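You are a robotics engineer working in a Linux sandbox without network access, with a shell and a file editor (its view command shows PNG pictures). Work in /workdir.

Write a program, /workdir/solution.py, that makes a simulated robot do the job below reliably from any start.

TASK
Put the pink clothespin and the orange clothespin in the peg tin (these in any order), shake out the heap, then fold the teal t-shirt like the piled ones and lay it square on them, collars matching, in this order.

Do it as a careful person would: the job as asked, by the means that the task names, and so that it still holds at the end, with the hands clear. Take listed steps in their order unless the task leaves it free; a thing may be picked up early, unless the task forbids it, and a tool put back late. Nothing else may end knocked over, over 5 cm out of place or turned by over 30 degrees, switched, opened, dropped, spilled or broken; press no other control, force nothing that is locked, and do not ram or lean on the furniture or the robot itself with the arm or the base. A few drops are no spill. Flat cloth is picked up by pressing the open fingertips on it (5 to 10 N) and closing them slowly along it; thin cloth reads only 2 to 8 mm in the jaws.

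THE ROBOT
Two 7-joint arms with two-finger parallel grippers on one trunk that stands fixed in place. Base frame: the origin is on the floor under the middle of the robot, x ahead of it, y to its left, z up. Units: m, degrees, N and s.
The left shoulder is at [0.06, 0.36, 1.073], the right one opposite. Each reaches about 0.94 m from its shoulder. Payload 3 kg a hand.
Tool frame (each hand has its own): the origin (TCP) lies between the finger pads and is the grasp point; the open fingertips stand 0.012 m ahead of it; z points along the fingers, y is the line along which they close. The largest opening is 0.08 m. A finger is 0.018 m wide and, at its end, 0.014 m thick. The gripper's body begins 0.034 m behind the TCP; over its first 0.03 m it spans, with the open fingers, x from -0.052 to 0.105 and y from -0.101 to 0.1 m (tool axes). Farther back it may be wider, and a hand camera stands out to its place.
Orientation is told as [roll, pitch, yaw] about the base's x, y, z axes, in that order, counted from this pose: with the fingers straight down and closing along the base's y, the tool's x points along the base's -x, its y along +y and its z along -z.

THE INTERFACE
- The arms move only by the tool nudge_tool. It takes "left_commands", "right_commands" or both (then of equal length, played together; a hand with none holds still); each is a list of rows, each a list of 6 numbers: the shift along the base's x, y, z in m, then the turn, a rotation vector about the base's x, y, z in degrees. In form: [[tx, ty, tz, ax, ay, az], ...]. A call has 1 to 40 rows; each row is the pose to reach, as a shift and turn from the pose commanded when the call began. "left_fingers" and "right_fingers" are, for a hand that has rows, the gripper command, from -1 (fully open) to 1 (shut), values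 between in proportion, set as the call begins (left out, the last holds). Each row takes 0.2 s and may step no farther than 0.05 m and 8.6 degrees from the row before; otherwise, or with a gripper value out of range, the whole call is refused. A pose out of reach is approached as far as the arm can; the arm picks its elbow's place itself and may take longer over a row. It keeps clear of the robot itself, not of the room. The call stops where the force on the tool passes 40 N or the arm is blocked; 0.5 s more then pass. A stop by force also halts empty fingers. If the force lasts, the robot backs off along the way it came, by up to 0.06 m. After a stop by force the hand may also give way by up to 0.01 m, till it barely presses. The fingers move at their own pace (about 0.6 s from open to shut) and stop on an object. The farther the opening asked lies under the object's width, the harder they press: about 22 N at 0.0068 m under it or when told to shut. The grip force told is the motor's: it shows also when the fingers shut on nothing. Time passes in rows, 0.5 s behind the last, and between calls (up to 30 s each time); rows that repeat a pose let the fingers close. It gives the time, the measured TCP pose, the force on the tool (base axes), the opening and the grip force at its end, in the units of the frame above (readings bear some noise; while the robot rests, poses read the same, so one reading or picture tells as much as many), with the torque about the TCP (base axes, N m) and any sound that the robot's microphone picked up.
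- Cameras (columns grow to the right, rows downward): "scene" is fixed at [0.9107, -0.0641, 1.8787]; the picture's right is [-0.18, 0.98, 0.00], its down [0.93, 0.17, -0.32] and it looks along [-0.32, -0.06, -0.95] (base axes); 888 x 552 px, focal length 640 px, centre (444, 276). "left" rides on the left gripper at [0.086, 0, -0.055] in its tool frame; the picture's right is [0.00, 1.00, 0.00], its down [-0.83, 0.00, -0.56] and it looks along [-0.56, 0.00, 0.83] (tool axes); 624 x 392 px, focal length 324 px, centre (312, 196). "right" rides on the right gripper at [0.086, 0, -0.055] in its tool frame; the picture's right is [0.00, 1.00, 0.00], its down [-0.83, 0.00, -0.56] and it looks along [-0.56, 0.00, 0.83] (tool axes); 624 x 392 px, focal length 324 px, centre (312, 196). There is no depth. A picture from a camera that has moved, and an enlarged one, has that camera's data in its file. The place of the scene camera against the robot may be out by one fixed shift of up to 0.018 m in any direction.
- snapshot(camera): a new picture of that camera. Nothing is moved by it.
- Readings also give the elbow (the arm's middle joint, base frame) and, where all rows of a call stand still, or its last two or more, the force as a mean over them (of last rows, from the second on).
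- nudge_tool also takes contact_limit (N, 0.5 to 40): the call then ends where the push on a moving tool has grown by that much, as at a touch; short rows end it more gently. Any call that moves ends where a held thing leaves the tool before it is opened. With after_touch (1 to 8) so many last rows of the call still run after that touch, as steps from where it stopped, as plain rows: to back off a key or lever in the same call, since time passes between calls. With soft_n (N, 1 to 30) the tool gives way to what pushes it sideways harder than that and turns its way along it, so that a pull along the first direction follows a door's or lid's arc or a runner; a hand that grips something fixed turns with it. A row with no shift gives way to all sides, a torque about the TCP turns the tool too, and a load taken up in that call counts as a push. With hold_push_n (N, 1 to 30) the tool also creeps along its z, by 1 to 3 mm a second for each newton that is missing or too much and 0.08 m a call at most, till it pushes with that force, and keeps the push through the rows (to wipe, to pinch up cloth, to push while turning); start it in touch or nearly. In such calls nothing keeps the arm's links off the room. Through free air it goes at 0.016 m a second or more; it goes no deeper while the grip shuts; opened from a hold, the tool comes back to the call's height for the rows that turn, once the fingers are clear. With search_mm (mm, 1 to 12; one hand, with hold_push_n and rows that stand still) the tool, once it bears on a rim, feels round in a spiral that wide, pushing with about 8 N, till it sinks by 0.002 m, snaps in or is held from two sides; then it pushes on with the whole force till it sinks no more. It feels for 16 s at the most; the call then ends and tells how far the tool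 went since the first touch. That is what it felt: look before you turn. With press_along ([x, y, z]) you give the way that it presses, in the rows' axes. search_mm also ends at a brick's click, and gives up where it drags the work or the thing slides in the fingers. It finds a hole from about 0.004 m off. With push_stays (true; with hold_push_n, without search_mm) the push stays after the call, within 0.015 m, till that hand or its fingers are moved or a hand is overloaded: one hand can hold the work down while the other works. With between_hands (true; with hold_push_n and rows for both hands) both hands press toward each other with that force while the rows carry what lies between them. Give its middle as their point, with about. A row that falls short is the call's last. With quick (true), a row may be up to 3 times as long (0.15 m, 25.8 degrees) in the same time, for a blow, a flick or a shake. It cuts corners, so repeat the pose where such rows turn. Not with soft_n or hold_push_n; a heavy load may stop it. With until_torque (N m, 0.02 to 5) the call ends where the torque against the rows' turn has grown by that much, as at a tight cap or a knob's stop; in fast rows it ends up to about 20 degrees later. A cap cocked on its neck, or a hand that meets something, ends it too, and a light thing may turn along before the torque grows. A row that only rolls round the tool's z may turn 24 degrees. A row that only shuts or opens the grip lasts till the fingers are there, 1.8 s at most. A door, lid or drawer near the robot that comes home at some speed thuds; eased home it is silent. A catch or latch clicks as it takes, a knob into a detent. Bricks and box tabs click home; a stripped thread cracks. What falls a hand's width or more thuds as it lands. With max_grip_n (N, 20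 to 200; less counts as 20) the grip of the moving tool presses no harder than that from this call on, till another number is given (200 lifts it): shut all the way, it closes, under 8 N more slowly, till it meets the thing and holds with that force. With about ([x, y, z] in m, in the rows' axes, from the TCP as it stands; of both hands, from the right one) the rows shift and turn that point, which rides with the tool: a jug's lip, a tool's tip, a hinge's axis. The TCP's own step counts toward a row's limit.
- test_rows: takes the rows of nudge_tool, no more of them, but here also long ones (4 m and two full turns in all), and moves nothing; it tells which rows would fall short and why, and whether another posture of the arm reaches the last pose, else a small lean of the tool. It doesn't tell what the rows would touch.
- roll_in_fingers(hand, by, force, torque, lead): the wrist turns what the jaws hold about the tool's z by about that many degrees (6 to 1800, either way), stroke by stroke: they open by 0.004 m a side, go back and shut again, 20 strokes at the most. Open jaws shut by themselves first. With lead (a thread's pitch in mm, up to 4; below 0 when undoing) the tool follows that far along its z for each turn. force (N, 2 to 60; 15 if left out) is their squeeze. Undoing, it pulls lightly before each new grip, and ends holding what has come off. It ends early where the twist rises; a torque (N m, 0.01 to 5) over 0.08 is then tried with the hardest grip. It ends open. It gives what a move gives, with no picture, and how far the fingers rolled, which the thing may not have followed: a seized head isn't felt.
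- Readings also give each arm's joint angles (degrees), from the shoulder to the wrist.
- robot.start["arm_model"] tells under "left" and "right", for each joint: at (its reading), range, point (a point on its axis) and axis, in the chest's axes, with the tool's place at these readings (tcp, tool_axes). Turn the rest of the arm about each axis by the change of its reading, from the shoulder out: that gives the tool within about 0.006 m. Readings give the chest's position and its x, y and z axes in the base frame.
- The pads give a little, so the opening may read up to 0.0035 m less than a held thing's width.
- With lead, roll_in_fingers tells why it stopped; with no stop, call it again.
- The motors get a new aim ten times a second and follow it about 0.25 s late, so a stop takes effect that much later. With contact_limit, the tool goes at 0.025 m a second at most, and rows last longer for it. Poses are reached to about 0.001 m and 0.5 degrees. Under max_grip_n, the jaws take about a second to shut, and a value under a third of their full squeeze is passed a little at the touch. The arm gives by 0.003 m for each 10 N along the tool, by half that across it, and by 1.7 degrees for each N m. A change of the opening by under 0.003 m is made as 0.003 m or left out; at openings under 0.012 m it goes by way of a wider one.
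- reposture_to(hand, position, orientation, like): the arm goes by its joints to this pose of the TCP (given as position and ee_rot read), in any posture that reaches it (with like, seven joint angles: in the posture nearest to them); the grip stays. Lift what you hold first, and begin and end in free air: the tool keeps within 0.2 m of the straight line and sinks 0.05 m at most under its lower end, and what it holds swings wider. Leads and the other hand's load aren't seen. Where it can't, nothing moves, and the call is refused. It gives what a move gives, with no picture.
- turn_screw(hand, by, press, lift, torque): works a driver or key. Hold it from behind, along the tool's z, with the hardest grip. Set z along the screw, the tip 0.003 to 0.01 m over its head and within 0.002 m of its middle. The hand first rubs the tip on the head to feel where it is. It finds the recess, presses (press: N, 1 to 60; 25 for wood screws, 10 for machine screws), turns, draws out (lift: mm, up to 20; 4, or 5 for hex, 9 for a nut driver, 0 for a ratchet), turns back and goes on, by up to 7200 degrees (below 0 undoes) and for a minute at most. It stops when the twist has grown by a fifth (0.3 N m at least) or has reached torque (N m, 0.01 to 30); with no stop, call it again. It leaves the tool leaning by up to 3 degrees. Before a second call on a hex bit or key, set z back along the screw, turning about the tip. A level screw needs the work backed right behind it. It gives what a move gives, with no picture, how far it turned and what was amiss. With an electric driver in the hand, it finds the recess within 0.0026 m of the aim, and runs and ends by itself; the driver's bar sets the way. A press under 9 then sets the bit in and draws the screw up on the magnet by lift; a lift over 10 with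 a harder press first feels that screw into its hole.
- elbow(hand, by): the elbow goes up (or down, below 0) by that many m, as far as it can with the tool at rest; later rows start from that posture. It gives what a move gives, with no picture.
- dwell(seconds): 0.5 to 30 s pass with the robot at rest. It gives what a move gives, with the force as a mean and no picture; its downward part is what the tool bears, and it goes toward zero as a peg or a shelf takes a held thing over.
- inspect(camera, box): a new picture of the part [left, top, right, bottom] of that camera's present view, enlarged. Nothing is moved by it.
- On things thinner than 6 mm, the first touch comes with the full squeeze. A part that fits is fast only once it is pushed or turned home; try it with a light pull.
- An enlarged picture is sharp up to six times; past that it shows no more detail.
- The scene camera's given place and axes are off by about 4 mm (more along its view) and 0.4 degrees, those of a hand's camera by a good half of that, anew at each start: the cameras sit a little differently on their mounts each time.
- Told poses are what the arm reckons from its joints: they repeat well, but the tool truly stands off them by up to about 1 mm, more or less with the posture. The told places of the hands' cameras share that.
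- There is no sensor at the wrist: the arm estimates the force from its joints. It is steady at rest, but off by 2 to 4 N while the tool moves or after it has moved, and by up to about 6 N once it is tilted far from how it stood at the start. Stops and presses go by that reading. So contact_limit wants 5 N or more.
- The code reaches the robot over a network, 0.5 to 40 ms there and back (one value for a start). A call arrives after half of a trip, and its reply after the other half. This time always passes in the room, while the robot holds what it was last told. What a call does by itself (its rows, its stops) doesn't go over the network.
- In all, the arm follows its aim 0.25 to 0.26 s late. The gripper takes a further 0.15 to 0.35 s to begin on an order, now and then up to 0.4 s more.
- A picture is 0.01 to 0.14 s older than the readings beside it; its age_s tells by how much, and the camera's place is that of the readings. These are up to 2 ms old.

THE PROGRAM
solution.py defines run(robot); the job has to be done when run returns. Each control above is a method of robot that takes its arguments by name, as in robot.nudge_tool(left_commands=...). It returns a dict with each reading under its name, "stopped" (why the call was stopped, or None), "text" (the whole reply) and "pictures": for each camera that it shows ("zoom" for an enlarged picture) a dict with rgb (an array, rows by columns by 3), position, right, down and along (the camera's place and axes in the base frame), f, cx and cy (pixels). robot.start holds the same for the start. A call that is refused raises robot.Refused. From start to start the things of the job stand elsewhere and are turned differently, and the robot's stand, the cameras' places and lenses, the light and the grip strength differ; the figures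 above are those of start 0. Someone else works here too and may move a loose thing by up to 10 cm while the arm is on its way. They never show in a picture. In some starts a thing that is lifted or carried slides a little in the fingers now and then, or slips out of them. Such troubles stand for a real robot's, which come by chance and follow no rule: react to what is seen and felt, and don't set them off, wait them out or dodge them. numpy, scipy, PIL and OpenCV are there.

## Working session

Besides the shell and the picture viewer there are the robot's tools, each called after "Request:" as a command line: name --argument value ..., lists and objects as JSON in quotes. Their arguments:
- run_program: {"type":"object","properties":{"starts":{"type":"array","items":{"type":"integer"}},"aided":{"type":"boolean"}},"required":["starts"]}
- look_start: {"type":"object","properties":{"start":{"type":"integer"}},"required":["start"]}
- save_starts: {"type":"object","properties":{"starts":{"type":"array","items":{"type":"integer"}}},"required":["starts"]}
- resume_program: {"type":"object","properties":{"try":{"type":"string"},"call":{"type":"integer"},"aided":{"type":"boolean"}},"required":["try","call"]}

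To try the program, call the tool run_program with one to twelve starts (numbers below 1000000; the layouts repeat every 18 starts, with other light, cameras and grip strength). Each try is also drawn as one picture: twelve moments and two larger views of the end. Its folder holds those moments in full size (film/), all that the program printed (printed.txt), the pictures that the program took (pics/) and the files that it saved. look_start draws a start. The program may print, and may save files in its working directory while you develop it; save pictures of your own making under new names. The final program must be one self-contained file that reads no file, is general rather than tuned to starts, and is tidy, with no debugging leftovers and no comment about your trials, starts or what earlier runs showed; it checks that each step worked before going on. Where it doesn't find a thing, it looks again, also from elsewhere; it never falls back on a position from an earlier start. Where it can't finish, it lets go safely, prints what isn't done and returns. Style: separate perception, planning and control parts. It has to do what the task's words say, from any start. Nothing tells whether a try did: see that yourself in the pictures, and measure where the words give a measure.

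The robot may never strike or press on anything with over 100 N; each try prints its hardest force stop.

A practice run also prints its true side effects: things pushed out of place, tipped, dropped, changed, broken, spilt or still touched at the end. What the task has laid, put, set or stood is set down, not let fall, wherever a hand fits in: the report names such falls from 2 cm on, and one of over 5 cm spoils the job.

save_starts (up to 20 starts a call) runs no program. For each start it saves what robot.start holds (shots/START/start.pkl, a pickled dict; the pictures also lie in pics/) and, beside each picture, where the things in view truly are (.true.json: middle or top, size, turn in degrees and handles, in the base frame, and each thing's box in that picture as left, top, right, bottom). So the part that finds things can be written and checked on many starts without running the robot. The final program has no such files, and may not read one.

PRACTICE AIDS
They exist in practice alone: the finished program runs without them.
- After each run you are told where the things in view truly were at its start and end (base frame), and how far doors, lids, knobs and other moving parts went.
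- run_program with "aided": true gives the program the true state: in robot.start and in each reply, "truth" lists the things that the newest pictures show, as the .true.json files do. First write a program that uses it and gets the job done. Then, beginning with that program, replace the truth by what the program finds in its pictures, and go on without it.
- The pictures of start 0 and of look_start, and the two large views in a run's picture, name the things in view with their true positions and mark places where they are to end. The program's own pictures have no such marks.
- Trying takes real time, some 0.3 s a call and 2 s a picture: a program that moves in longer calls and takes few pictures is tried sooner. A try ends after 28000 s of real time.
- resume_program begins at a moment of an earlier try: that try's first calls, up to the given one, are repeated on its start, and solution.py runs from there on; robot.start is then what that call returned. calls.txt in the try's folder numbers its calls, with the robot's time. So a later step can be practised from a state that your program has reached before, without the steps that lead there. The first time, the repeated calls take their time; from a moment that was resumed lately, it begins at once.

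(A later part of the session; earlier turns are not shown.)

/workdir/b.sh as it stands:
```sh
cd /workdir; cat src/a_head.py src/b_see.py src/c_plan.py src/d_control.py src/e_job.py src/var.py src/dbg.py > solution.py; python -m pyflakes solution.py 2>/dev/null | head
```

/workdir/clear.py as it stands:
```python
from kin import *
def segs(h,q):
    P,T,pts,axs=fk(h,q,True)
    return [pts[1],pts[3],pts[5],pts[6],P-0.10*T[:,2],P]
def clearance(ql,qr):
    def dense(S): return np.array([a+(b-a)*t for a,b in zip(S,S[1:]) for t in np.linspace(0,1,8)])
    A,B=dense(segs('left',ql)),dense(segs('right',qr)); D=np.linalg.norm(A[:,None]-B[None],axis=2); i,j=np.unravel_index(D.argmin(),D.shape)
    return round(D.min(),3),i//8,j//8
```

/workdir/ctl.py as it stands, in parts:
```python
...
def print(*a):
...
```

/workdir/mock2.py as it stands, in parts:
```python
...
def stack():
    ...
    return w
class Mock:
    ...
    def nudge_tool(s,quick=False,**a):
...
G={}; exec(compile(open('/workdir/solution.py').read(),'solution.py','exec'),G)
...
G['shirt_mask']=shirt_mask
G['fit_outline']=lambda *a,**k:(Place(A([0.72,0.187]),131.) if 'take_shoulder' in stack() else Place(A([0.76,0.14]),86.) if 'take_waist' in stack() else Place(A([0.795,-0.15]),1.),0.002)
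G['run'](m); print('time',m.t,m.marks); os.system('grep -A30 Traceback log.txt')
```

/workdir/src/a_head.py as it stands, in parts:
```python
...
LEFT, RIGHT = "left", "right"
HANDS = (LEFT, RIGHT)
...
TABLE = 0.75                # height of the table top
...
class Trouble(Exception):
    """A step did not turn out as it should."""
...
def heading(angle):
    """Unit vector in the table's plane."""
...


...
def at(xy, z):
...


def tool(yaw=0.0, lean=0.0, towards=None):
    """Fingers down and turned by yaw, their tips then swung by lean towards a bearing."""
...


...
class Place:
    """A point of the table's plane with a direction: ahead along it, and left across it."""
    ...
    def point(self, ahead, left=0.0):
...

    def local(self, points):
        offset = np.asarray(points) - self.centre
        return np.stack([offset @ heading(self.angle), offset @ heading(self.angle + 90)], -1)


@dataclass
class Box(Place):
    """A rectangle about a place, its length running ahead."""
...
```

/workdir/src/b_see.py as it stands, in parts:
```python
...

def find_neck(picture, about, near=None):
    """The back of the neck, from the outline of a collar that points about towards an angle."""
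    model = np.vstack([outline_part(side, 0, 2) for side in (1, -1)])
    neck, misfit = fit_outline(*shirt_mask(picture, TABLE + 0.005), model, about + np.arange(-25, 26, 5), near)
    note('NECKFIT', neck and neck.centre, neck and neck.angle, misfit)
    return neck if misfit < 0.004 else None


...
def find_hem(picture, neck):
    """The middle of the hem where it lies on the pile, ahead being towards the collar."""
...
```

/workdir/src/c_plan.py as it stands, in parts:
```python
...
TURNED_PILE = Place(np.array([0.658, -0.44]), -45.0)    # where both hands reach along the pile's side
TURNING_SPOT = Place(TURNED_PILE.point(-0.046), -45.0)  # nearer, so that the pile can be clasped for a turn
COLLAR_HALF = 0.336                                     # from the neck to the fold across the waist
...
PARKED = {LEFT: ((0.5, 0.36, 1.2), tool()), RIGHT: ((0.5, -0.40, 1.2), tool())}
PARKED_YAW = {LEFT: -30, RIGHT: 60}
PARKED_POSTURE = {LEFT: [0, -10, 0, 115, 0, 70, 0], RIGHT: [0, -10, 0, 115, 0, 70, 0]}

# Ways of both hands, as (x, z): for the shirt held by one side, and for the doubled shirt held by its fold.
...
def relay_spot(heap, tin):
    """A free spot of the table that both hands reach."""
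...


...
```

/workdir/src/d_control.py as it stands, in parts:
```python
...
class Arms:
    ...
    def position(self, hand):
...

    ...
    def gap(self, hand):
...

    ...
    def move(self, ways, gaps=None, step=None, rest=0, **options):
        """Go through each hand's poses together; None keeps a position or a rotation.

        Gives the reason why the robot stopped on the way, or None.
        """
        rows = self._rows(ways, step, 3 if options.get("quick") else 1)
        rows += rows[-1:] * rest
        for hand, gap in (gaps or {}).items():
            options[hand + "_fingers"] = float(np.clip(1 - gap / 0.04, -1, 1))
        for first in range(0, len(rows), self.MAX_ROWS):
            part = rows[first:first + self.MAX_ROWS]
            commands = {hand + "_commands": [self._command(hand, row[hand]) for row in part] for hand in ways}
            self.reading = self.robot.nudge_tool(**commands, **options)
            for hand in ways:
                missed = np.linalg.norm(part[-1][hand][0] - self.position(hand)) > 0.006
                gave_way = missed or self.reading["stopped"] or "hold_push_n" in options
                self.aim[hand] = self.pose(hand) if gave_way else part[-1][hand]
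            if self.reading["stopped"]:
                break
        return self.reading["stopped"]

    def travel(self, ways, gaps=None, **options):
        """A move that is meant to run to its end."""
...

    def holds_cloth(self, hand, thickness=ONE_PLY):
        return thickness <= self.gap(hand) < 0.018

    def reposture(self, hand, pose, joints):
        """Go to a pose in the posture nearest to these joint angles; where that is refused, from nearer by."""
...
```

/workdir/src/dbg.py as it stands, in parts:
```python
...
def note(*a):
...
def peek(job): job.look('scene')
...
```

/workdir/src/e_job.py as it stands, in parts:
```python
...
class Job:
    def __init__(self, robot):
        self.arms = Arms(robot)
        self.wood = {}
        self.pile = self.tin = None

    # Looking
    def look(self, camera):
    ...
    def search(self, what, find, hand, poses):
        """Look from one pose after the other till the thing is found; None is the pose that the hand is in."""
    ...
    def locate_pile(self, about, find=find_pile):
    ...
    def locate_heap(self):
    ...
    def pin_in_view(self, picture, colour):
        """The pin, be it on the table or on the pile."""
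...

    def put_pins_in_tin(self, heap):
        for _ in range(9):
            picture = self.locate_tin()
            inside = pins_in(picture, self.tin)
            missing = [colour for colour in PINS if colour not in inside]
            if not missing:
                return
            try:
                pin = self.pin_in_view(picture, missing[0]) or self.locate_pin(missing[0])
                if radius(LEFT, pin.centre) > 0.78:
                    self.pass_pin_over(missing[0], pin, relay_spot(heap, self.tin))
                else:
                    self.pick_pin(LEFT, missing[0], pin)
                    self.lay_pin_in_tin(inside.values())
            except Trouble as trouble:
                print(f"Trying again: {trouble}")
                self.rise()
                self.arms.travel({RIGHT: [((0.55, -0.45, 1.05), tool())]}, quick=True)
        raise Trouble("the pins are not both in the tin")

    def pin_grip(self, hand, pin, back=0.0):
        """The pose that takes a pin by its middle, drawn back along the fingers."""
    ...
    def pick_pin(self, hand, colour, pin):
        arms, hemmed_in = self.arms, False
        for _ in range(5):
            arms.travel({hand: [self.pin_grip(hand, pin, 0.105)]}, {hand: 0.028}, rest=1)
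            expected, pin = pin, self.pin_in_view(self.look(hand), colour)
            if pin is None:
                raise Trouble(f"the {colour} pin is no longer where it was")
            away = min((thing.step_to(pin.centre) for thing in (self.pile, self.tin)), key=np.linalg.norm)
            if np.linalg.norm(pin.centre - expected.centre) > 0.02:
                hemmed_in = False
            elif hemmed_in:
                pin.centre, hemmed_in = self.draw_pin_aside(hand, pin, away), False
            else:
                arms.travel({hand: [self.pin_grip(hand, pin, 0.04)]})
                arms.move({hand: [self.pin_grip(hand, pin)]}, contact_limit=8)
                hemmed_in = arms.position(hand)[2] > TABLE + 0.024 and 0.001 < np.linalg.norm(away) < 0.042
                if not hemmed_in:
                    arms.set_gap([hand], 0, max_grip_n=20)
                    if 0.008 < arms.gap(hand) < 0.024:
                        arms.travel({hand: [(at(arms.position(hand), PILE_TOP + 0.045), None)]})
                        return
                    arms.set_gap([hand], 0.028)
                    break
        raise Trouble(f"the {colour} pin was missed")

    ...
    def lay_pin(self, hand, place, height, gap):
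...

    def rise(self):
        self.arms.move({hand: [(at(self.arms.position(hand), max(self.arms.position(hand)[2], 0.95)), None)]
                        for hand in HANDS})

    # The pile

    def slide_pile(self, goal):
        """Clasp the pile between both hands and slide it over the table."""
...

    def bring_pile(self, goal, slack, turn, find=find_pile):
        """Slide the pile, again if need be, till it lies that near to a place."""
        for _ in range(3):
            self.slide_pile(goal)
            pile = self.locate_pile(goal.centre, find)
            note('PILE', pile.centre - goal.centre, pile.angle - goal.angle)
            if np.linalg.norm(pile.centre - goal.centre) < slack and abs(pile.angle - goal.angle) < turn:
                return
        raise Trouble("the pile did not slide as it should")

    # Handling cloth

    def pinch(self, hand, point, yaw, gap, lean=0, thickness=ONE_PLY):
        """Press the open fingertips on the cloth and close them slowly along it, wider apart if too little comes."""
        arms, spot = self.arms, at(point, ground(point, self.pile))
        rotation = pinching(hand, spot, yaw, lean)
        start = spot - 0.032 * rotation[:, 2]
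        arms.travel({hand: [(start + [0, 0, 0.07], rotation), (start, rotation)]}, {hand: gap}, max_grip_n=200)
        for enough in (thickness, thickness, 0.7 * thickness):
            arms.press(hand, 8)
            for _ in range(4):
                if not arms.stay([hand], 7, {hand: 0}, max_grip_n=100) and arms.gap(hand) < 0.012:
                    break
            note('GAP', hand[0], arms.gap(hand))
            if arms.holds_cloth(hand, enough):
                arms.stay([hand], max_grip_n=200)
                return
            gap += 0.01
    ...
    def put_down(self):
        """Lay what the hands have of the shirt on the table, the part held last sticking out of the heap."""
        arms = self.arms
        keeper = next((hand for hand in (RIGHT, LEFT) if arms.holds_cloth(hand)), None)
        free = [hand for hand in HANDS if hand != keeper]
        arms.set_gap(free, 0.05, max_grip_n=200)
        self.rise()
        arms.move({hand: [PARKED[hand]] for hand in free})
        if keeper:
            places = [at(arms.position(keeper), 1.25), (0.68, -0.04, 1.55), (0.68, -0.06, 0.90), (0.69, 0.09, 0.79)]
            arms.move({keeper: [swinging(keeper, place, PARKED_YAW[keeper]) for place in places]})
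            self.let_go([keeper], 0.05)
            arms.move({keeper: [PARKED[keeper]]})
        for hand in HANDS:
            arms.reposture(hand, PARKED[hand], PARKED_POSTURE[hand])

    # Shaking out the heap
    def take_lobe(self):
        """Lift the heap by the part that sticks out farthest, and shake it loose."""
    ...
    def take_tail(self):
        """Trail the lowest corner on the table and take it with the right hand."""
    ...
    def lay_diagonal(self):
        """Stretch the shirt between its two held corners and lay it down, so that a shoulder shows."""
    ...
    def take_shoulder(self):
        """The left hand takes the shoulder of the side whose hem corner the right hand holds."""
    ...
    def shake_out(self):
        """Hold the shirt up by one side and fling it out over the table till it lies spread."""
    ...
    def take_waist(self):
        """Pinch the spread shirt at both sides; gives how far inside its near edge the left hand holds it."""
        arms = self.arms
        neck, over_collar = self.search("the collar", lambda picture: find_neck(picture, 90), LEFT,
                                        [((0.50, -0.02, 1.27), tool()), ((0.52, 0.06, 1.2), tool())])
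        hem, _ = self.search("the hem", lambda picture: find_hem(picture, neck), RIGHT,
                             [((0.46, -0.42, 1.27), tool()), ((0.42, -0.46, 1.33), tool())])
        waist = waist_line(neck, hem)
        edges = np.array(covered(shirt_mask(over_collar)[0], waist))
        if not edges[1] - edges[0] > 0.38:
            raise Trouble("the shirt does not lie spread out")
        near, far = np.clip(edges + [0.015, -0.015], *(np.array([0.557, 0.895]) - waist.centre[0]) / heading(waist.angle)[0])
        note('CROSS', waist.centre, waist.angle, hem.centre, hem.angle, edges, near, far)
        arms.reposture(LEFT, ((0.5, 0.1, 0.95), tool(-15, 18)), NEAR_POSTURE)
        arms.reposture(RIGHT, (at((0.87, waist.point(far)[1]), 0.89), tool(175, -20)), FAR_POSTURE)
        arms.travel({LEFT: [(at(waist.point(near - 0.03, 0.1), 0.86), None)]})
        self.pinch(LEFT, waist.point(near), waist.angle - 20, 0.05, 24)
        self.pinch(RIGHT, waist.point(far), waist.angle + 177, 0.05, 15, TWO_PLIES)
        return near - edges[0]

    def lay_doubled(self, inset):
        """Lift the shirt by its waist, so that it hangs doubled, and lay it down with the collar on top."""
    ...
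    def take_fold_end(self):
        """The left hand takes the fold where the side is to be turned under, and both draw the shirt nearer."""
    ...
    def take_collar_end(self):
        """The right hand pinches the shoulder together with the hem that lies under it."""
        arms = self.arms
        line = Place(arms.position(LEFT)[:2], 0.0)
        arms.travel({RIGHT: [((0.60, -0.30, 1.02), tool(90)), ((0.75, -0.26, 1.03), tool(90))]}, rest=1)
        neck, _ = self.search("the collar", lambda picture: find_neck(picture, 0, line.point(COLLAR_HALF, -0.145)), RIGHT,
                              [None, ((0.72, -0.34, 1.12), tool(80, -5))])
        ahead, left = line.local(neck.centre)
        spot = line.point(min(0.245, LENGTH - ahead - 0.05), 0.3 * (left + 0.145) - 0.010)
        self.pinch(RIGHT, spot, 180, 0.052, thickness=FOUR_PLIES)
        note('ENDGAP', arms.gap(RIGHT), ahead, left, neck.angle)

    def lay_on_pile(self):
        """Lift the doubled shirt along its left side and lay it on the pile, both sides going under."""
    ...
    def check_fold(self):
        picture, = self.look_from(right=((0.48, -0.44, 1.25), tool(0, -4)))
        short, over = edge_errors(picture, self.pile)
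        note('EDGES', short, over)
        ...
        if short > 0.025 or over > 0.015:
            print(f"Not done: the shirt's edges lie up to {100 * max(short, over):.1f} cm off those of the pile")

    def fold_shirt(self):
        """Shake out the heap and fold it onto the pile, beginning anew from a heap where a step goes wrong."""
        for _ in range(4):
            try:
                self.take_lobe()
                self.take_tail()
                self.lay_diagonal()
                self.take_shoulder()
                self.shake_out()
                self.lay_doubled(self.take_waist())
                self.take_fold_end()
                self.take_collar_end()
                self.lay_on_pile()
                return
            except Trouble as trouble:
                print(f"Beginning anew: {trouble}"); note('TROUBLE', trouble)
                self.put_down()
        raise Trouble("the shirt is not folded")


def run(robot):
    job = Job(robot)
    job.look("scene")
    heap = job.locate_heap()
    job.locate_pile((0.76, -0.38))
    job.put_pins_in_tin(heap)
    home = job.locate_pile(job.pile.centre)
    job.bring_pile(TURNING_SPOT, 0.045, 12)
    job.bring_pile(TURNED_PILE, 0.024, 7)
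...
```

```bash
cd /workdir && python - <<'EOF'
def sub(path, old, new, count=1):
    s=open(path).read(); assert old in s, (path, old[:60]); open(path,'w').write(s.replace(old,new,count))
J='src/e_job.py'
sub(J,'''        self.pile = self.tin = None
''','''        self.pile = self.pile_home = self.tin = None

    def attempt(self, step, what):
        """Do a part of the job; where it cannot be finished, draw back and say what is left undone."""
        try:
            step()
            return True
        except Trouble as trouble:
            print(f"Not done: {what} ({trouble})"); note('FAILED', trouble)
            self.rise()
            return False

    def rise(self):
        positions = {hand: self.arms.position(hand) for hand in HANDS}
        self.arms.move({hand: [(at(position, max(position[2], 0.95)), None)] for hand, position in positions.items()})
''')
sub(J,'''    def rise(self):
        self.arms.move({hand: [(at(self.arms.position(hand), max(self.arms.position(hand)[2], 0.95)), None)]
                        for hand in HANDS})

''','')
sub(J,'''    def put_pins_in_tin(self, heap):
        for _ in range(9):''','''    def put_pins_in_tin(self):
        self.look("scene")
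        heap = self.locate_heap()
        self.locate_pile((0.76, -0.38))
        for _ in range(9):''')
sub(J,'''            try:
                pin = self.pin_in_view(picture, missing[0])''','''            relay = relay_spot(heap, self.tin)
            try:
                pin = self.pin_in_view(picture, missing[0])''')
sub(J,'''pin, relay_spot(heap, self.tin))''','''pin, relay)''')
sub(J,'''                self.rise()
                self.arms.travel({RIGHT: [((0.55, -0.45, 1.05), tool())]}, quick=True)
''','''                self.rise()
                for hand in filter(self.arms.holds_pin, HANDS):
                    self.lay_pin(hand, Place(relay, 0.0), TABLE + 0.014, 0.032)
                self.arms.travel({RIGHT: [((0.55, -0.45, 1.05), tool())]}, quick=True)
''')
sub(J,'if 0.008 < arms.gap(hand) < 0.024:','if arms.holds_pin(hand):')
s=open(J).read()
a=s.index('    def bring_pile('); b=s.index('    # Handling cloth')
s=s[:a]+'''    def bring_pile(self, goal, slack, turn, find=find_pile):
        """Slide the pile, again if need be, till it lies that near to a place and its direction."""
        for _ in range(3):
            if self.pile.near(goal, slack, turn):
                return
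            try:
                self.slide_pile(goal)
            except Trouble as trouble:
                print(f"Trying again: {trouble}"); note('TROUBLE', trouble)
                self.rise()
            self.locate_pile(goal.centre, find)
            note('PILE', self.pile.centre - goal.centre, self.pile.angle - goal.angle)
        if not self.pile.near(goal, slack, turn):
            raise Trouble("the pile did not slide as it should")

    def turn_pile(self):
        """Turn the pile for the time of the folding, so that both hands reach along it."""
        self.pile_home = self.locate_pile(self.pile.centre)
        self.bring_pile(TURNING_SPOT, 0.045, 12)
        self.bring_pile(TURNED_PILE, 0.024, 7)

    def return_pile(self):
        if self.pile_home:
            self.bring_pile(self.pile_home, 0.03, 10, find_stack)
            peek(self)

'''+s[b:]
a=s.index('    def fold_shirt(')
s=s[:a]+'''    def fold_shirt(self):
        """Shake out the heap and fold it onto the pile, beginning anew from a heap where a step goes wrong."""
        for _ in range(4):
            try:
                self.take_lobe()
                self.take_tail()
                self.lay_diagonal()
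                self.take_shoulder()
                self.shake_out()
                self.lay_doubled(self.take_waist())
                self.take_fold_end()
                self.take_collar_end()
                self.lay_on_pile()
            except Trouble as trouble:
                print(f"Trying again: {trouble}"); note('TROUBLE', trouble)
                self.put_down()
            else:
                return self.check_fold()
        raise Trouble("the shirt lies on the table")


def run(robot):
    job = Job(robot)
    if job.attempt(job.put_pins_in_tin, "putting the pins in the tin, shaking out the heap and folding the shirt"):
        if job.attempt(job.turn_pile, "shaking out the heap and folding the shirt"):
            job.attempt(job.fold_shirt, "folding the shirt neatly onto the pile")
        job.attempt(job.return_pile, "sliding the pile back to its place")
'''
open(J,'w').write(s)
sub(J,'''            print(f"Not done: the shirt's edges lie up to {100 * max(short, over):.1f} cm off those of the pile")''',
'''            raise Trouble(f"its edges lie up to {100 * max(short, over):.1f} cm off those of the pile")''')
sub(J,'''        neck, over_collar = self.search("the collar", lambda picture: find_neck(picture, 90), LEFT,
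                                        [((0.50, -0.02, 1.27), tool()), ((0.52, 0.06, 1.2), tool())])
        hem, _ = self.search("the hem", lambda picture: find_hem(picture, neck), RIGHT,
                             [((0.46, -0.42, 1.27), tool()), ((0.42, -0.46, 1.33), tool())])
''','''        arms.travel({LEFT: [((0.50, -0.02, 1.27), tool())], RIGHT: [((0.46, -0.42, 1.27), tool())]}, quick=True, rest=1)
        neck, over_collar = self.search("the collar", lambda picture: find_neck(picture, 90), LEFT,
                                        [None, ((0.52, 0.06, 1.2), tool())])
        hem, _ = self.search("the hem", lambda picture: find_hem(picture, neck), RIGHT,
                             [None, ((0.42, -0.46, 1.33), tool())])
''')
sub(J,'''        neck, _ = self.search("the collar", lambda picture: find_neck(picture, 0, line.point(COLLAR_HALF, -0.145)), RIGHT,
                              [None, ((0.72, -0.34, 1.12), tool(80, -5))])
''','''        expected = line.point(COLLAR_HALF, -0.145)
        neck, _ = self.search("the collar", lambda picture: find_neck(picture, 0, expected, 0.007), RIGHT,
                              [None, ((0.72, -0.34, 1.12), tool(80, -5))])
''')
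sub(J,'''        arms.move({hand: [PARKED[hand]] for hand in free})
        if keeper:''','''        for hand in free:
            arms.reposture(hand, PARKED[hand], PARKED_POSTURE)
        if keeper:''')
sub(J,'''            arms.move({keeper: [PARKED[keeper]]})
        for hand in HANDS:
            arms.reposture(hand, PARKED[hand], PARKED_POSTURE[hand])
''','''            arms.reposture(keeper, PARKED[keeper], PARKED_POSTURE)
''')
sub(J,'''PARKED_YAW[keeper])''','''-30 if keeper == LEFT else 60)''')
sub('src/c_plan.py','''PARKED_YAW = {LEFT: -30, RIGHT: 60}
PARKED_POSTURE = {LEFT: [0, -10, 0, 115, 0, 70, 0], RIGHT: [0, -10, 0, 115, 0, 70, 0]}
''','''PARKED_POSTURE = [0, -10, 0, 115, 0, 70, 0]
''')
sub('src/b_see.py','def find_neck(picture, about, near=None):','def find_neck(picture, about, near=None, tolerance=0.004):')
sub('src/b_see.py','neck if misfit < 0.004 else None','neck if misfit < tolerance else None')
sub('src/a_head.py','''        return np.stack([offset @ heading(self.angle), offset @ heading(self.angle + 90)], -1)
''','''        return np.stack([offset @ heading(self.angle), offset @ heading(self.angle + 90)], -1)

    def near(self, other, distance, turn):
        return np.linalg.norm(self.centre - other.centre) < distance and abs(self.angle - other.angle) < turn
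''')
sub('src/d_control.py','''    def holds_cloth(''','''    def holds_pin(self, hand):
        return 0.008 < self.gap(hand) < 0.024

    def holds_cloth(''')
sub('src/d_control.py','''            self.reading = self.robot.nudge_tool(**commands, **options)
''','''            try:
                self.reading = self.robot.nudge_tool(**commands, **options)
            except self.robot.Refused as refusal:
                return f"refused: {refusal}"
''')
EOF
sh b.sh
sed -i "s/G\['fit_outline'\]=/G['edge_errors']=lambda *a:(0,0)\nG['find_hem']=lambda *a:Place(A([0.74,-0.48]),86.)\nG['fit_outline']=/; s/Place(A(\[0.795,-0.15\]),1.)/Place(A([0.79,-0.16]),1.)/" mock2.py
python mock2.py 0; python mock2.py 2; cat tmp/log.txt | grep -E 'TROUBLE|FAILED'
```

```text
call 55 slide_pile:879 bring_pile:889 right short 0.000 dq 37 [ 0.417 -0.461  0.93 ] [ 21. -22. -43. 162. -18.  34. -50.]
call 57 slide_pile:873 bring_pile:889 right short 0.000 dq 36 [ 0.425 -0.453  0.792] [  31.   17.  -35.  155.   63.   16. -110.]
call 61 slide_pile:879 bring_pile:889 right short 0.000 dq 38 [ 0.453 -0.496  0.93 ] [ 34. -17. -58. 154. -15.  34. -55.]
call 89 shake_out:1014 fold_shirt:1129 right short 0.000 dq 40 [ 0.74  -0.461  0.95 ] [  33.   35.  -46.  105.   38.   40. -122.]
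call 93 take_waist:1027 fold_shirt:1130 left short 0.000 dq 46 [ 0.5  -0.02  1.27] [ 86.   8. -50.  82.   6.  93.  37.]
call 93 take_waist:1027 fold_shirt:1130 right short 0.000 dq 44 [ 0.46 -0.42  1.27] [ 100.   46. -136.  114.   31.  101.  -40.]
  repost left [ 30.  -1.   0. 146. -15.  18.  29.] (np.float64(0.454), np.int64(1), np.int64(0))
  repost right [  -4.   58.   25.   66.  -37.   44. -145.] (np.float64(0.41), np.int64(4), np.int64(1))
   clearance press:629 pinch:918 (np.float64(0.187), np.int64(2), np.int64(1))
   clearance pinch:920 take_waist:1042 (np.float64(0.187), np.int64(2), np.int64(1))
   clearance pinch:924 take_waist:1042 (np.float64(0.187), np.int64(2), np.int64(1))
call 117 let_go:933 take_fold_end:1079 right short 0.000 dq 33 [ 0.445 -0.293  0.915] [-13. -14.  27. 165.  18.  17. -89.]
   clearance lay_on_pile:1106 fold_shirt:1133 (np.float64(0.181), np.int64(2), np.int64(1))
time 227.9 {'put_pins_in_tin': 0, 'slide_pile': 59, 'take_lobe': 82, 'take_tail': 101, 'lay_diagonal': 110, 'take_shoulder': 121, 'shake_out': 129, 'take_waist': 141, 'lay_doubled': 164, 'take_fold_end': 175, 'take_collar_end': 188, 'lay_on_pile': 198}
call 89 shake_out:1014 fold_shirt:1129 right short 0.000 dq 47 [ 0.74  -0.461  0.95 ] [-53.  37.  50. 105. -42.  41. -73.]
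call 93 take_waist:1027 fold_shirt:1130 left short 0.000 dq 41 [ 0.5  -0.02  1.27] [ 69.   6. -31.  82.   3.  92.  39.]
call 93 take_waist:1027 fold_shirt:1130 right short 0.000 dq 48 [ 0.46 -0.42  1.27] [-151.   31.  153.  116.  -13.   92.    5.]
  repost left [ 30.  -1.   0. 146. -15.  18.  29.] (np.float64(0.574), np.int64(2), np.int64(4))
  repost right [  -4.   58.   25.   66.  -37.   44. -145.] (np.float64(0.41), np.int64(4), np.int64(1))
   clearance press:629 pinch:918 (np.float64(0.187), np.int64(2), np.int64(1))
   clearance pinch:920 take_waist:1042 (np.float64(0.187), np.int64(2), np.int64(1))
   clearance pinch:924 take_waist:1042 (np.float64(0.187), np.int64(2), np.int64(1))
call 117 let_go:933 take_fold_end:1079 right short 0.000 dq 33 [ 0.445 -0.293  0.915] [-13. -14.  27. 165.  18.  17. -89.]
   clearance lay_on_pile:1106 fold_shirt:1133 (np.float64(0.181), np.int64(2), np.int64(1))
time 221.30000000000004 {'put_pins_in_tin': 0, 'slide_pile': 56, 'take_lobe': 79, 'take_tail': 95, 'lay_diagonal': 104, 'take_shoulder': 114, 'shake_out': 123, 'take_waist': 135, 'lay_doubled': 157, 'take_fold_end': 168, 'take_collar_end': 182, 'lay_on_pile': 192}
```

```bash
cd /workdir && python - <<'EOF'
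s=open('mock2.py').read()
s=s.replace("G['run'](m);","""if '-t' in sys.argv:
    name=sys.argv[sys.argv.index('-t')+1]; f0=getattr(G['Job'],name)
    def once(*a):
        r=f0(*a); setattr(G['Job'],name,f0); raise G['Trouble']('injected')
    setattr(G['Job'],name,once)
G['run'](m);""")
open('mock2.py','w').write(s)
EOF
for t in take_lobe take_tail lay_diagonal take_shoulder take_waist lay_doubled take_fold_end take_collar_end; do echo == $t; python mock2.py 0 -t $t | grep -A6 injected | cut -c1-200; done
```

```text
== take_lobe
Trying again: injected
  repost right [ -2. -21.  -3. 122.  -1.  79.  -4.] (np.float64(0.47), np.int64(4), np.int64(1))
  repost left [  0. -22.  -0. 122.   0.  79.  -0.] (np.float64(0.72), np.int64(0), np.int64(0))
call 106 take_waist:1027 fold_shirt:1130 left short 0.000 dq 47 [ 0.5  -0.02  1.27] [ 96.  11. -62.  82.  10.  93.  35.]
  repost left [ 30.  -1.   0. 146. -15.  18.  29.] (np.float64(0.574), np.int64(2), np.int64(4))
  repost right [  -4.   58.   25.   66.  -37.   44. -145.] (np.float64(0.41), np.int64(4), np.int64(1))
   clearance press:629 pinch:918 (np.float64(0.187), np.int64(2), np.int64(1))
== take_tail
Trying again: injected
  repost left [  0. -22.  -0. 122.   0.  79.  -0.] (np.float64(0.461), np.int64(4), np.int64(2))
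  repost right [ -2. -21.  -3. 122.  -1.  79.  -4.] (np.float64(0.72), np.int64(0), np.int64(0))
call 111 take_waist:1027 fold_shirt:1130 left short 0.000 dq 47 [ 0.5  -0.02  1.27] [ 96.  11. -62.  82.  10.  93.  35.]
  repost left [ 30.  -1.   0. 146. -15.  18.  29.] (np.float64(0.574), np.int64(2), np.int64(4))
  repost right [  -4.   58.   25.   66.  -37.   44. -145.] (np.float64(0.41), np.int64(4), np.int64(1))
   clearance press:629 pinch:918 (np.float64(0.187), np.int64(2), np.int64(1))
== lay_diagonal
Trying again: injected
  repost left [  0. -22.  -0. 122.   0.  79.  -0.] (np.float64(0.665), np.int64(1), np.int64(0))
  repost right [ -2. -21.  -3. 122.  -1.  79.  -4.] (np.float64(0.72), np.int64(0), np.int64(0))
call 116 take_waist:1027 fold_shirt:1130 left short 0.000 dq 47 [ 0.5  -0.02  1.27] [ 96.  11. -62.  82.  10.  93.  35.]
  repost left [ 30.  -1.   0. 146. -15.  18.  29.] (np.float64(0.574), np.int64(2), np.int64(4))
  repost right [  -4.   58.   25.   66.  -37.   44. -145.] (np.float64(0.41), np.int64(4), np.int64(1))
   clearance press:629 pinch:918 (np.float64(0.187), np.int64(2), np.int64(1))
== take_shoulder
Trying again: injected
  repost left [  0. -22.  -0. 122.   0.  79.  -0.] (np.float64(0.665), np.int64(1), np.int64(0))
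  repost right [ -2. -21.  -3. 122.  -1.  79.  -4.] (np.float64(0.72), np.int64(0), np.int64(0))
call 121 take_waist:1027 fold_shirt:1130 left short 0.000 dq 47 [ 0.5  -0.02  1.27] [ 96.  11. -62.  82.  10.  93.  35.]
  repost left [ 30.  -1.   0. 146. -15.  18.  29.] (np.float64(0.574), np.int64(2), np.int64(4))
  repost right [  -4.   58.   25.   66.  -37.   44. -145.] (np.float64(0.41), np.int64(4), np.int64(1))
   clearance press:629 pinch:918 (np.float64(0.187), np.int64(2), np.int64(1))
== take_waist
Trying again: injected
   clearance put_down:951 fold_shirt:1136 (np.float64(0.187), np.int64(2), np.int64(1))
   clearance rise:711 put_down:952 (np.float64(0.164), np.int64(2), np.int64(1))
  repost left [  0. -22.  -0. 122.   0.  79.  -0.] (np.float64(0.642), np.int64(4), np.int64(1))
  repost right [ -2. -21.  -3. 122.  -1.  79.  -4.] (np.float64(0.72), np.int64(0), np.int64(0))
call 139 take_waist:1027 fold_shirt:1130 left short 0.000 dq 47 [ 0.5  -0.02  1.27] [ 96.  11. -62.  82.  10.  93.  35.]
  repost left [ 30.  -1.   0. 146. -15.  18.  29.] (np.float64(0.574), np.int64(2), np.int64(4))
== lay_doubled
Trying again: injected
  repost left [  0. -22.  -0. 122.   0.  79.  -0.] (np.float64(0.672), np.int64(4), np.int64(2))
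  repost right [ -2. -21.  -3. 122.  -1.  79.  -4.] (np.float64(0.72), np.int64(0), np.int64(0))
call 143 take_waist:1027 fold_shirt:1130 left short 0.000 dq 47 [ 0.5  -0.02  1.27] [ 96.  11. -62.  82.  10.  93.  35.]
  repost left [ 30.  -1.   0. 146. -15.  18.  29.] (np.float64(0.574), np.int64(2), np.int64(4))
  repost right [  -4.   58.   25.   66.  -37.   44. -145.] (np.float64(0.41), np.int64(4), np.int64(1))
   clearance press:629 pinch:918 (np.float64(0.187), np.int64(2), np.int64(1))
== take_fold_end
Trying again: injected
  repost right [ -2. -21.  -3. 122.  -1.  79.  -4.] (np.float64(0.405), np.int64(2), np.int64(4))
  repost left [  0. -22.  -0. 122.   0.  79.  -0.] (np.float64(0.72), np.int64(0), np.int64(0))
call 153 take_waist:1027 fold_shirt:1130 left short 0.000 dq 47 [ 0.5  -0.02  1.27] [ 96.  11. -62.  82.  10.  93.  35.]
  repost left [ 30.  -1.   0. 146. -15.  18.  29.] (np.float64(0.574), np.int64(2), np.int64(4))
  repost right [  -4.   58.   25.   66.  -37.   44. -145.] (np.float64(0.41), np.int64(4), np.int64(1))
   clearance press:629 pinch:918 (np.float64(0.187), np.int64(2), np.int64(1))
== take_collar_end
Trying again: injected
  repost left [  0. -22.  -0. 122.   0.  79.  -0.] (np.float64(0.464), np.int64(4), np.int64(2))
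  repost right [ -2. -21.  -3. 122.  -1.  79.  -4.] (np.float64(0.72), np.int64(0), np.int64(0))
call 158 take_waist:1027 fold_shirt:1130 left short 0.000 dq 47 [ 0.5  -0.02  1.27] [ 96.  11. -62.  82.  10.  93.  35.]
  repost left [ 30.  -1.   0. 146. -15.  18.  29.] (np.float64(0.574), np.int64(2), np.int64(4))
  repost right [  -4.   58.   25.   66.  -37.   44. -145.] (np.float64(0.41), np.int64(4), np.int64(1))
   clearance press:629 pinch:918 (np.float64(0.187), np.int64(2), np.int64(1))
```

Request:
run_program --starts '[6,10,11,12,15,16,1,2,5,7,9,17]' --aided true

```text
start 6: the program ran to its end; ended at 416 s after 235 calls; force stops 0; side effects: none; picture: runs/027_start6/film.png
truly, at the start (base frame, m): pink clothespin middle [0.677, -0.592, 0.758], turned -96.0 degrees; peg tin inside top [0.672, 0.308, 0.754], turned -85.0 degrees; orange clothespin middle [0.78, -0.57, 0.758], turned -90.0 degrees; teal t-shirt middle [0.736, -0.025, 0.791], its own corners (two of the hem, then the upper outer ends) [[0.831, -0.012, 0.759], [0.728, -0.047, 0.751], [0.822, 0.082, 0.758], [0.811, -0.089, 0.751]], the middle of its top edge [0.63, 0.009, 0.754], 12% lying open; peg tin middle [0.672, 0.308, 0.767], turned -85.0 degrees
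truly, at the end (base frame, m): pink clothespin middle [0.67, 0.285, 0.762], turned -84.0 degrees; peg tin inside top [0.672, 0.308, 0.754], turned -85.0 degrees; orange clothespin middle [0.668, 0.327, 0.762], turned -82.0 degrees; teal t-shirt middle [0.673, -0.038, 0.781], its own corners (two of the hem, then the upper outer ends) [[0.706, 0.014, 0.766], [0.695, 0.092, 0.772], [0.672, -0.133, 0.755], [0.605, -0.098, 0.763]], the middle of its top edge [0.706, 0.082, 0.803], 15% lying open; folded beige t-shirt middle [0.781, -0.384, 0.779], turned -85.0 degrees; folded grey t-shirt middle [0.782, -0.377, 0.759], turned -85.0 degrees
Trying again: the shirt slipped out of the fingers
Trying again: the shoulder was not found
Trying again: the shoulder was not found
Trying again: the shirt's lowest corner was not found
Not done: folding the shirt neatly onto the pile (the shirt lies on the table)
Not done: sliding the pile back to its place (the pile was not found)

start 10: the program ran to its end; ended at 444 s after 271 calls; force stops 1, the hardest at 40 N; side effects: none; picture: runs/027_start10/film.png
truly, at the start (base frame, m): pink clothespin middle [0.66, -0.587, 0.758], turned -76.0 degrees; peg tin inside top [0.654, 0.312, 0.754], turned -109.0 degrees; orange clothespin middle [0.774, -0.576, 0.758], turned -84.0 degrees; teal t-shirt middle [0.736, -0.025, 0.791], its own corners (two of the hem, then the upper outer ends) [[0.831, -0.012, 0.759], [0.728, -0.047, 0.751], [0.822, 0.082, 0.758], [0.811, -0.089, 0.751]], the middle of its top edge [0.63, 0.009, 0.754], 12% lying open; folded beige t-shirt middle [0.765, -0.399, 0.779], turned -87.0 degrees; folded grey t-shirt middle [0.77, -0.405, 0.759], turned -90.0 degrees; peg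 tin middle [0.654, 0.312, 0.767], turned -109.0 degrees
truly, at the end (base frame, m): pink clothespin middle [0.657, 0.333, 0.762], turned -110.0 degrees; peg tin inside top [0.654, 0.312, 0.754], turned -109.0 degrees; orange clothespin middle [0.647, 0.292, 0.762], turned -108.0 degrees; teal t-shirt middle [0.683, 0.01, 0.777], its own corners (two of the hem, then the upper outer ends) [[0.595, -0.012, 0.751], [0.833, -0.117, 0.753], [0.669, 0.022, 0.76], [0.566, 0.042, 0.761]], the middle of its top edge [0.64, 0.132, 0.757], 19% lying open; folded beige t-shirt middle [0.777, -0.395, 0.779], turned -86.0 degrees; folded grey t-shirt middle [0.781, -0.392, 0.759], turned -87.0 degrees
Trying again: the orange pin was missed
Trying again: the shirt slipped out of the fingers
Trying again: the shirt's lowest corner was not found
Trying again: the shirt's lowest corner was not found
Trying again: the shirt's lowest corner was not found
Not done: folding the shirt neatly onto the pile (the shirt lies on the table)
Not done: sliding the pile back to its place (the pile was not found)

start 11: the program ran to its end; ended at 322 s after 188 calls; force stops 2, the hardest at 40 N; side effects: none; picture: runs/027_start11/film.png
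truly, at the start (base frame, m): pink clothespin middle [0.682, -0.598, 0.758], turned -90.0 degrees; peg tin inside top [0.684, 0.337, 0.754], turned -84.0 degrees; orange clothespin middle [0.774, -0.59, 0.758], turned -86.0 degrees; teal t-shirt middle [0.736, -0.025, 0.791], its own corners (two of the hem, then the upper outer ends) [[0.831, -0.012, 0.759], [0.728, -0.047, 0.751], [0.822, 0.082, 0.758], [0.811, -0.089, 0.751]], the middle of its top edge [0.63, 0.009, 0.754], 12% lying open; folded beige t-shirt middle [0.765, -0.399, 0.779], turned -87.0 degrees; folded grey t-shirt middle [0.77, -0.405, 0.759], turned -90.0 degrees
truly, at the end (base frame, m): pink clothespin middle [0.681, 0.317, 0.762], turned -86.0 degrees; peg tin inside top [0.684, 0.337, 0.754], turned -84.0 degrees; orange clothespin middle [0.678, 0.359, 0.762], turned -83.0 degrees; teal t-shirt middle [0.721, -0.415, 0.802], its own corners (two of the hem, then the upper outer ends) [[0.88, -0.348, 0.791], [0.838, -0.403, 0.793], [0.744, -0.413, 0.79], [0.766, -0.458, 0.804]], the middle of its top edge [0.911, -0.419, 0.791], 27% lying open; folded beige t-shirt middle [0.741, -0.412, 0.779], turned -91.0 degrees; folded grey t-shirt middle [0.743, -0.412, 0.759], turned -91.0 degrees

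start 12: the program ran to its end; ended at 468 s after 261 calls; force stops 0; side effects: none; picture: runs/027_start12/film.png
truly, at the start (base frame, m): pink clothespin middle [0.645, -0.584, 0.758], turned -81.0 degrees; peg tin inside top [0.665, 0.298, 0.754], turned -97.0 degrees; orange clothespin middle [0.777, -0.573, 0.758], turned -89.0 degrees; teal t-shirt middle [0.724, 0.005, 0.791], its own corners (two of the hem, then the upper outer ends) [[0.629, -0.008, 0.759], [0.732, 0.027, 0.751], [0.638, -0.102, 0.758], [0.649, 0.069, 0.751]], the middle of its top edge [0.83, -0.029, 0.754], 12% lying open; folded beige t-shirt middle [0.765, -0.399, 0.779], turned -87.0 degrees; folded grey t-shirt middle [0.77, -0.405, 0.759], turned -90.0 degrees; peg tin middle [0.665, 0.298, 0.767], turned -97.0 degrees
truly, at the end (base frame, m): pink clothespin middle [0.664, 0.319, 0.762], turned -97.0 degrees; peg tin inside top [0.665, 0.298, 0.754], turned -97.0 degrees; orange clothespin middle [0.662, 0.276, 0.762], turned -96.0 degrees; teal t-shirt middle [0.657, -0.023, 0.785], its own corners (two of the hem, then the upper outer ends) [[0.605, 0.006, 0.757], [0.665, 0.017, 0.765], [0.669, -0.092, 0.756], [0.71, -0.003, 0.788]], the middle of its top edge [0.662, -0.14, 0.79], 15% lying open; folded beige t-shirt middle [0.779, -0.392, 0.779], turned -84.0 degrees; folded grey t-shirt middle [0.796, -0.382, 0.759], turned -84.0 degrees
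Trying again: the shirt slipped out of the fingers
Trying again: the shirt's lowest corner was not found
Trying again: the shirt's lowest corner was not found
Trying again: the shirt's lowest corner was not found
Not done: folding the shirt neatly onto the pile (the shirt lies on the table)
Not done: sliding the pile back to its place (the pile was not found)

start 15: the program ran to its end; ended at 329 s after 189 calls; force stops 0; side effects: none; picture: runs/027_start15/film.png
truly, at the start (base frame, m): pink clothespin middle [0.673, -0.593, 0.758], turned -97.0 degrees; peg tin inside top [0.655, 0.338, 0.754], turned -92.0 degrees; orange clothespin middle [0.778, -0.58, 0.758], turned -100.0 degrees; teal t-shirt middle [0.736, -0.025, 0.791], its own corners (two of the hem, then the upper outer ends) [[0.831, -0.012, 0.759], [0.728, -0.047, 0.751], [0.822, 0.082, 0.758], [0.811, -0.089, 0.751]], the middle of its top edge [0.63, 0.009, 0.754], 12% lying open; folded beige t-shirt middle [0.765, -0.399, 0.779], turned -87.0 degrees; folded grey t-shirt middle [0.77, -0.405, 0.759], turned -90.0 degrees; peg tin middle [0.655, 0.338, 0.767], turned -92.0 degrees
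truly, at the end (base frame, m): pink clothespin middle [0.648, 0.316, 0.762], turned -90.0 degrees; peg tin inside top [0.655, 0.338, 0.754], turned -92.0 degrees; orange clothespin middle [0.647, 0.357, 0.762], turned -90.0 degrees; teal t-shirt middle [0.734, -0.403, 0.802], its own corners (two of the hem, then the upper outer ends) [[0.88, -0.329, 0.791], [0.861, -0.365, 0.798], [0.796, -0.375, 0.79], [0.754, -0.449, 0.799]], the middle of its top edge [0.914, -0.39, 0.791], 27% lying open; folded beige t-shirt middle [0.757, -0.399, 0.779], turned -85.0 degrees; folded grey t-shirt middle [0.762, -0.396, 0.759], turned -86.0 degrees
truly, parts that move: brown carton back bottom flap turns from 90 (shut) to 0 (open) degrees: 0 at the start, 0 to 0 on the way, 0 at the end
Not done: folding the shirt neatly onto the pile (its edges lie up to 3.7 cm off those of the pile)

start 16: the program ran to its end; ended at 330 s after 208 calls; force stops 0; side effects: none; picture: runs/027_start16/film.png
truly, at the start (base frame, m): pink clothespin middle [0.629, -0.589, 0.758], turned -99.0 degrees; peg tin inside top [0.654, 0.303, 0.754], turned -72.0 degrees; orange clothespin middle [0.761, -0.576, 0.758], turned -96.0 degrees; teal t-shirt middle [0.736, -0.025, 0.791], its own corners (two of the hem, then the upper outer ends) [[0.831, -0.012, 0.759], [0.728, -0.047, 0.751], [0.822, 0.082, 0.758], [0.811, -0.089, 0.751]], the middle of its top edge [0.63, 0.009, 0.754], 12% lying open
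truly, at the end (base frame, m): pink clothespin middle [0.656, 0.28, 0.762], turned -73.0 degrees; peg tin inside top [0.654, 0.303, 0.754], turned -72.0 degrees; orange clothespin middle [0.651, 0.315, 0.762], turned -73.0 degrees; teal t-shirt middle [0.729, -0.405, 0.801], its own corners (two of the hem, then the upper outer ends) [[0.898, -0.335, 0.796], [0.853, -0.402, 0.79], [0.756, -0.356, 0.79], [0.759, -0.435, 0.806]], the middle of its top edge [0.912, -0.386, 0.792], 27% lying open; folded beige t-shirt middle [0.765, -0.397, 0.779], turned -86.0 degrees; folded grey t-shirt middle [0.767, -0.391, 0.759], turned -86.0 degrees
Not done: folding the shirt neatly onto the pile (its edges lie up to 4.5 cm off those of the pile)

start 1: the program ran to its end; ended at 332 s after 202 calls; force stops 1, the hardest at 40 N; side effects: none; picture: runs/027_start1/film.png
truly, at the start (base frame, m): pink clothespin middle [0.633, -0.588, 0.758], turned -103.0 degrees; peg tin inside top [0.631, 0.297, 0.754], turned -87.0 degrees; orange clothespin middle [0.757, -0.592, 0.758], turned -94.0 degrees; teal t-shirt middle [0.724, 0.005, 0.791], its own corners (two of the hem, then the upper outer ends) [[0.629, -0.008, 0.759], [0.732, 0.027, 0.751], [0.638, -0.102, 0.758], [0.649, 0.069, 0.751]], the middle of its top edge [0.83, -0.029, 0.754], 12% lying open; peg tin middle [0.631, 0.297, 0.767], turned -87.0 degrees; folded beige t-shirt middle [0.765, -0.399, 0.779], turned -87.0 degrees
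truly, at the end (base frame, m): pink clothespin middle [0.629, 0.273, 0.762], turned -86.0 degrees; peg tin inside top [0.631, 0.297, 0.754], turned -87.0 degrees; orange clothespin middle [0.628, 0.315, 0.762], turned -86.0 degrees; teal t-shirt middle [0.724, -0.411, 0.801], its own corners (two of the hem, then the upper outer ends) [[0.847, -0.362, 0.8], [0.864, -0.432, 0.79], [0.767, -0.363, 0.79], [0.755, -0.434, 0.811]], the middle of its top edge [0.904, -0.385, 0.791], 28% lying open; folded beige t-shirt middle [0.748, -0.402, 0.779], turned -85.0 degrees; folded grey t-shirt middle [0.745, -0.399, 0.759], turned -86.0 degrees
Not done: folding the shirt neatly onto the pile (its edges lie up to 3.4 cm off those of the pile)

start 2: the program ran to its end; ended at 310 s after 194 calls; force stops 1, the hardest at 40 N; side effects: none; picture: runs/027_start2/film.png
truly, at the start (base frame, m): pink clothespin middle [0.65, -0.58, 0.758], turned -80.0 degrees; peg tin inside top [0.659, 0.321, 0.754], turned -98.0 degrees; orange clothespin middle [0.763, -0.578, 0.758], turned -90.0 degrees; teal t-shirt middle [0.736, -0.025, 0.791], its own corners (two of the hem, then the upper outer ends) [[0.831, -0.012, 0.759], [0.728, -0.047, 0.751], [0.822, 0.082, 0.758], [0.811, -0.089, 0.751]], the middle of its top edge [0.63, 0.009, 0.754], 12% lying open; peg tin middle [0.659, 0.321, 0.767], turned -98.0 degrees
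truly, at the end (base frame, m): pink clothespin middle [0.659, 0.344, 0.762], turned -101.0 degrees; peg tin inside top [0.659, 0.321, 0.754], turned -98.0 degrees; orange clothespin middle [0.656, 0.3, 0.762], turned -100.0 degrees; teal t-shirt middle [0.763, -0.404, 0.803], its own corners (two of the hem, then the upper outer ends) [[0.862, -0.373, 0.803], [0.897, -0.427, 0.795], [0.772, -0.371, 0.79], [0.817, -0.452, 0.805]], the middle of its top edge [0.965, -0.388, 0.789], 30% lying open; folded beige t-shirt middle [0.764, -0.395, 0.779], turned -85.0 degrees; folded grey t-shirt middle [0.767, -0.392, 0.759], turned -86.0 degrees
Trying again: the pink pin was missed
Not done: folding the shirt neatly onto the pile (its edges lie up to 2.0 cm off those of the pile)

start 5: the program ran to its end; ended at 339 s after 208 calls; force stops 0; side effects: none; picture: runs/027_start5/film.png
truly, at the start (base frame, m): pink clothespin middle [0.664, -0.587, 0.758], turned -85.0 degrees; peg tin inside top [0.679, 0.298, 0.754], turned -84.0 degrees; orange clothespin middle [0.772, -0.595, 0.758], turned -84.0 degrees; teal t-shirt middle [0.736, -0.025, 0.791], its own corners (two of the hem, then the upper outer ends) [[0.831, -0.012, 0.759], [0.728, -0.047, 0.751], [0.822, 0.082, 0.758], [0.811, -0.089, 0.751]], the middle of its top edge [0.63, 0.009, 0.754], 12% lying open; folded beige t-shirt middle [0.765, -0.399, 0.779], turned -87.0 degrees; folded grey t-shirt middle [0.77, -0.405, 0.759], turned -90.0 degrees; peg tin middle [0.679, 0.298, 0.767], turned -84.0 degrees
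truly, at the end (base frame, m): pink clothespin middle [0.676, 0.277, 0.762], turned -85.0 degrees; peg tin inside top [0.679, 0.298, 0.754], turned -84.0 degrees; orange clothespin middle [0.675, 0.318, 0.762], turned -85.0 degrees; teal t-shirt middle [0.743, -0.406, 0.801], its own corners (two of the hem, then the upper outer ends) [[0.887, -0.367, 0.791], [0.893, -0.424, 0.791], [0.785, -0.36, 0.79], [0.778, -0.461, 0.802]], the middle of its top edge [0.922, -0.385, 0.791], 28% lying open; folded beige t-shirt middle [0.76, -0.401, 0.779], turned -86.0 degrees; folded grey t-shirt middle [0.762, -0.395, 0.759], turned -86.0 degrees
Trying again: the orange pin was missed
Not done: folding the shirt neatly onto the pile (its edges lie up to 2.8 cm off those of the pile)

start 7: the program ran to its end; ended at 315 s after 180 calls; force stops 0; side effects: none; picture: runs/027_start7/film.png
truly, at the start (base frame, m): pink clothespin middle [0.642, -0.59, 0.758], turned -80.0 degrees; peg tin inside top [0.639, 0.294, 0.754], turned -74.0 degrees; orange clothespin middle [0.75, -0.579, 0.758], turned -81.0 degrees; teal t-shirt middle [0.724, 0.005, 0.791], its own corners (two of the hem, then the upper outer ends) [[0.629, -0.008, 0.759], [0.732, 0.027, 0.751], [0.638, -0.102, 0.758], [0.649, 0.069, 0.751]], the middle of its top edge [0.83, -0.029, 0.754], 12% lying open; folded beige t-shirt middle [0.762, -0.393, 0.779], turned -88.0 degrees; folded grey t-shirt middle [0.769, -0.4, 0.759], turned -91.0 degrees
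truly, at the end (base frame, m): pink clothespin middle [0.64, 0.275, 0.762], turned -77.0 degrees; peg tin inside top [0.639, 0.294, 0.754], turned -74.0 degrees; orange clothespin middle [0.632, 0.316, 0.762], turned -76.0 degrees; teal t-shirt middle [0.726, -0.393, 0.804], its own corners (two of the hem, then the upper outer ends) [[0.873, -0.336, 0.791], [0.772, -0.312, 0.791], [0.747, -0.364, 0.79], [0.782, -0.431, 0.809]], the middle of its top edge [0.916, -0.373, 0.817], 29% lying open; folded beige t-shirt middle [0.754, -0.381, 0.779], turned -84.0 degrees; folded grey t-shirt middle [0.76, -0.38, 0.759], turned -86.0 degrees
Not done: folding the shirt neatly onto the pile (its edges lie up to 3.6 cm off those of the pile)

start 9: the program ran to its end; ended at 309 s after 185 calls; force stops 0; side effects: none; picture: runs/027_start9/film.png
truly, at the start (base frame, m): pink clothespin middle [0.673, -0.58, 0.758], turned -90.0 degrees; peg tin inside top [0.645, 0.303, 0.754], turned -101.0 degrees; orange clothespin middle [0.775, -0.579, 0.758], turned -86.0 degrees; teal t-shirt middle [0.724, 0.005, 0.791], its own corners (two of the hem, then the upper outer ends) [[0.629, -0.008, 0.759], [0.732, 0.027, 0.751], [0.638, -0.102, 0.758], [0.649, 0.069, 0.751]], the middle of its top edge [0.83, -0.029, 0.754], 12% lying open; folded beige t-shirt middle [0.753, -0.388, 0.779], turned -87.0 degrees; folded grey t-shirt middle [0.758, -0.393, 0.759], turned -90.0 degrees
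truly, at the end (base frame, m): pink clothespin middle [0.647, 0.323, 0.762], turned -101.0 degrees; peg tin inside top [0.645, 0.303, 0.754], turned -101.0 degrees; orange clothespin middle [0.64, 0.282, 0.762], turned -101.0 degrees; teal t-shirt middle [0.713, -0.393, 0.801], its own corners (two of the hem, then the upper outer ends) [[0.856, -0.335, 0.791], [0.849, -0.382, 0.792], [0.776, -0.347, 0.79], [0.741, -0.437, 0.806]], the middle of its top edge [0.894, -0.367, 0.791], 28% lying open; folded beige t-shirt middle [0.734, -0.388, 0.779], turned -85.0 degrees; folded grey t-shirt middle [0.74, -0.384, 0.759], turned -86.0 degrees
truly, parts that move: brown carton back bottom flap turns from 90 (shut) to 0 (open) degrees: 0 at the start, 0 to 0 on the way, 0 at the end
Trying again: the pink pin was missed
Not done: folding the shirt neatly onto the pile (its edges lie up to 3.1 cm off those of the pile)

start 17: the program ran to its end; ended at 321 s after 198 calls; force stops 1, the hardest at 40 N; side effects: none; picture: runs/027_start17/film.png
truly, at the start (base frame, m): pink clothespin middle [0.649, -0.581, 0.758], turned -94.0 degrees; peg tin inside top [0.642, 0.323, 0.754], turned -105.0 degrees; orange clothespin middle [0.771, -0.591, 0.758], turned -98.0 degrees; teal t-shirt middle [0.736, -0.025, 0.791], its own corners (two of the hem, then the upper outer ends) [[0.831, -0.012, 0.759], [0.728, -0.047, 0.751], [0.822, 0.082, 0.758], [0.811, -0.089, 0.751]], the middle of its top edge [0.63, 0.009, 0.754], 12% lying open; peg tin middle [0.642, 0.323, 0.767], turned -105.0 degrees
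truly, at the end (base frame, m): pink clothespin middle [0.644, 0.341, 0.762], turned -103.0 degrees; peg tin inside top [0.642, 0.323, 0.754], turned -105.0 degrees; orange clothespin middle [0.634, 0.301, 0.762], turned -102.0 degrees; teal t-shirt middle [0.739, -0.403, 0.802], its own corners (two of the hem, then the upper outer ends) [[0.853, -0.379, 0.791], [0.867, -0.421, 0.798], [0.784, -0.415, 0.79], [0.796, -0.447, 0.805]], the middle of its top edge [0.931, -0.402, 0.791], 29% lying open; folded beige t-shirt middle [0.757, -0.4, 0.779], turned -87.0 degrees; folded grey t-shirt middle [0.756, -0.394, 0.759], turned -86.0 degrees
```

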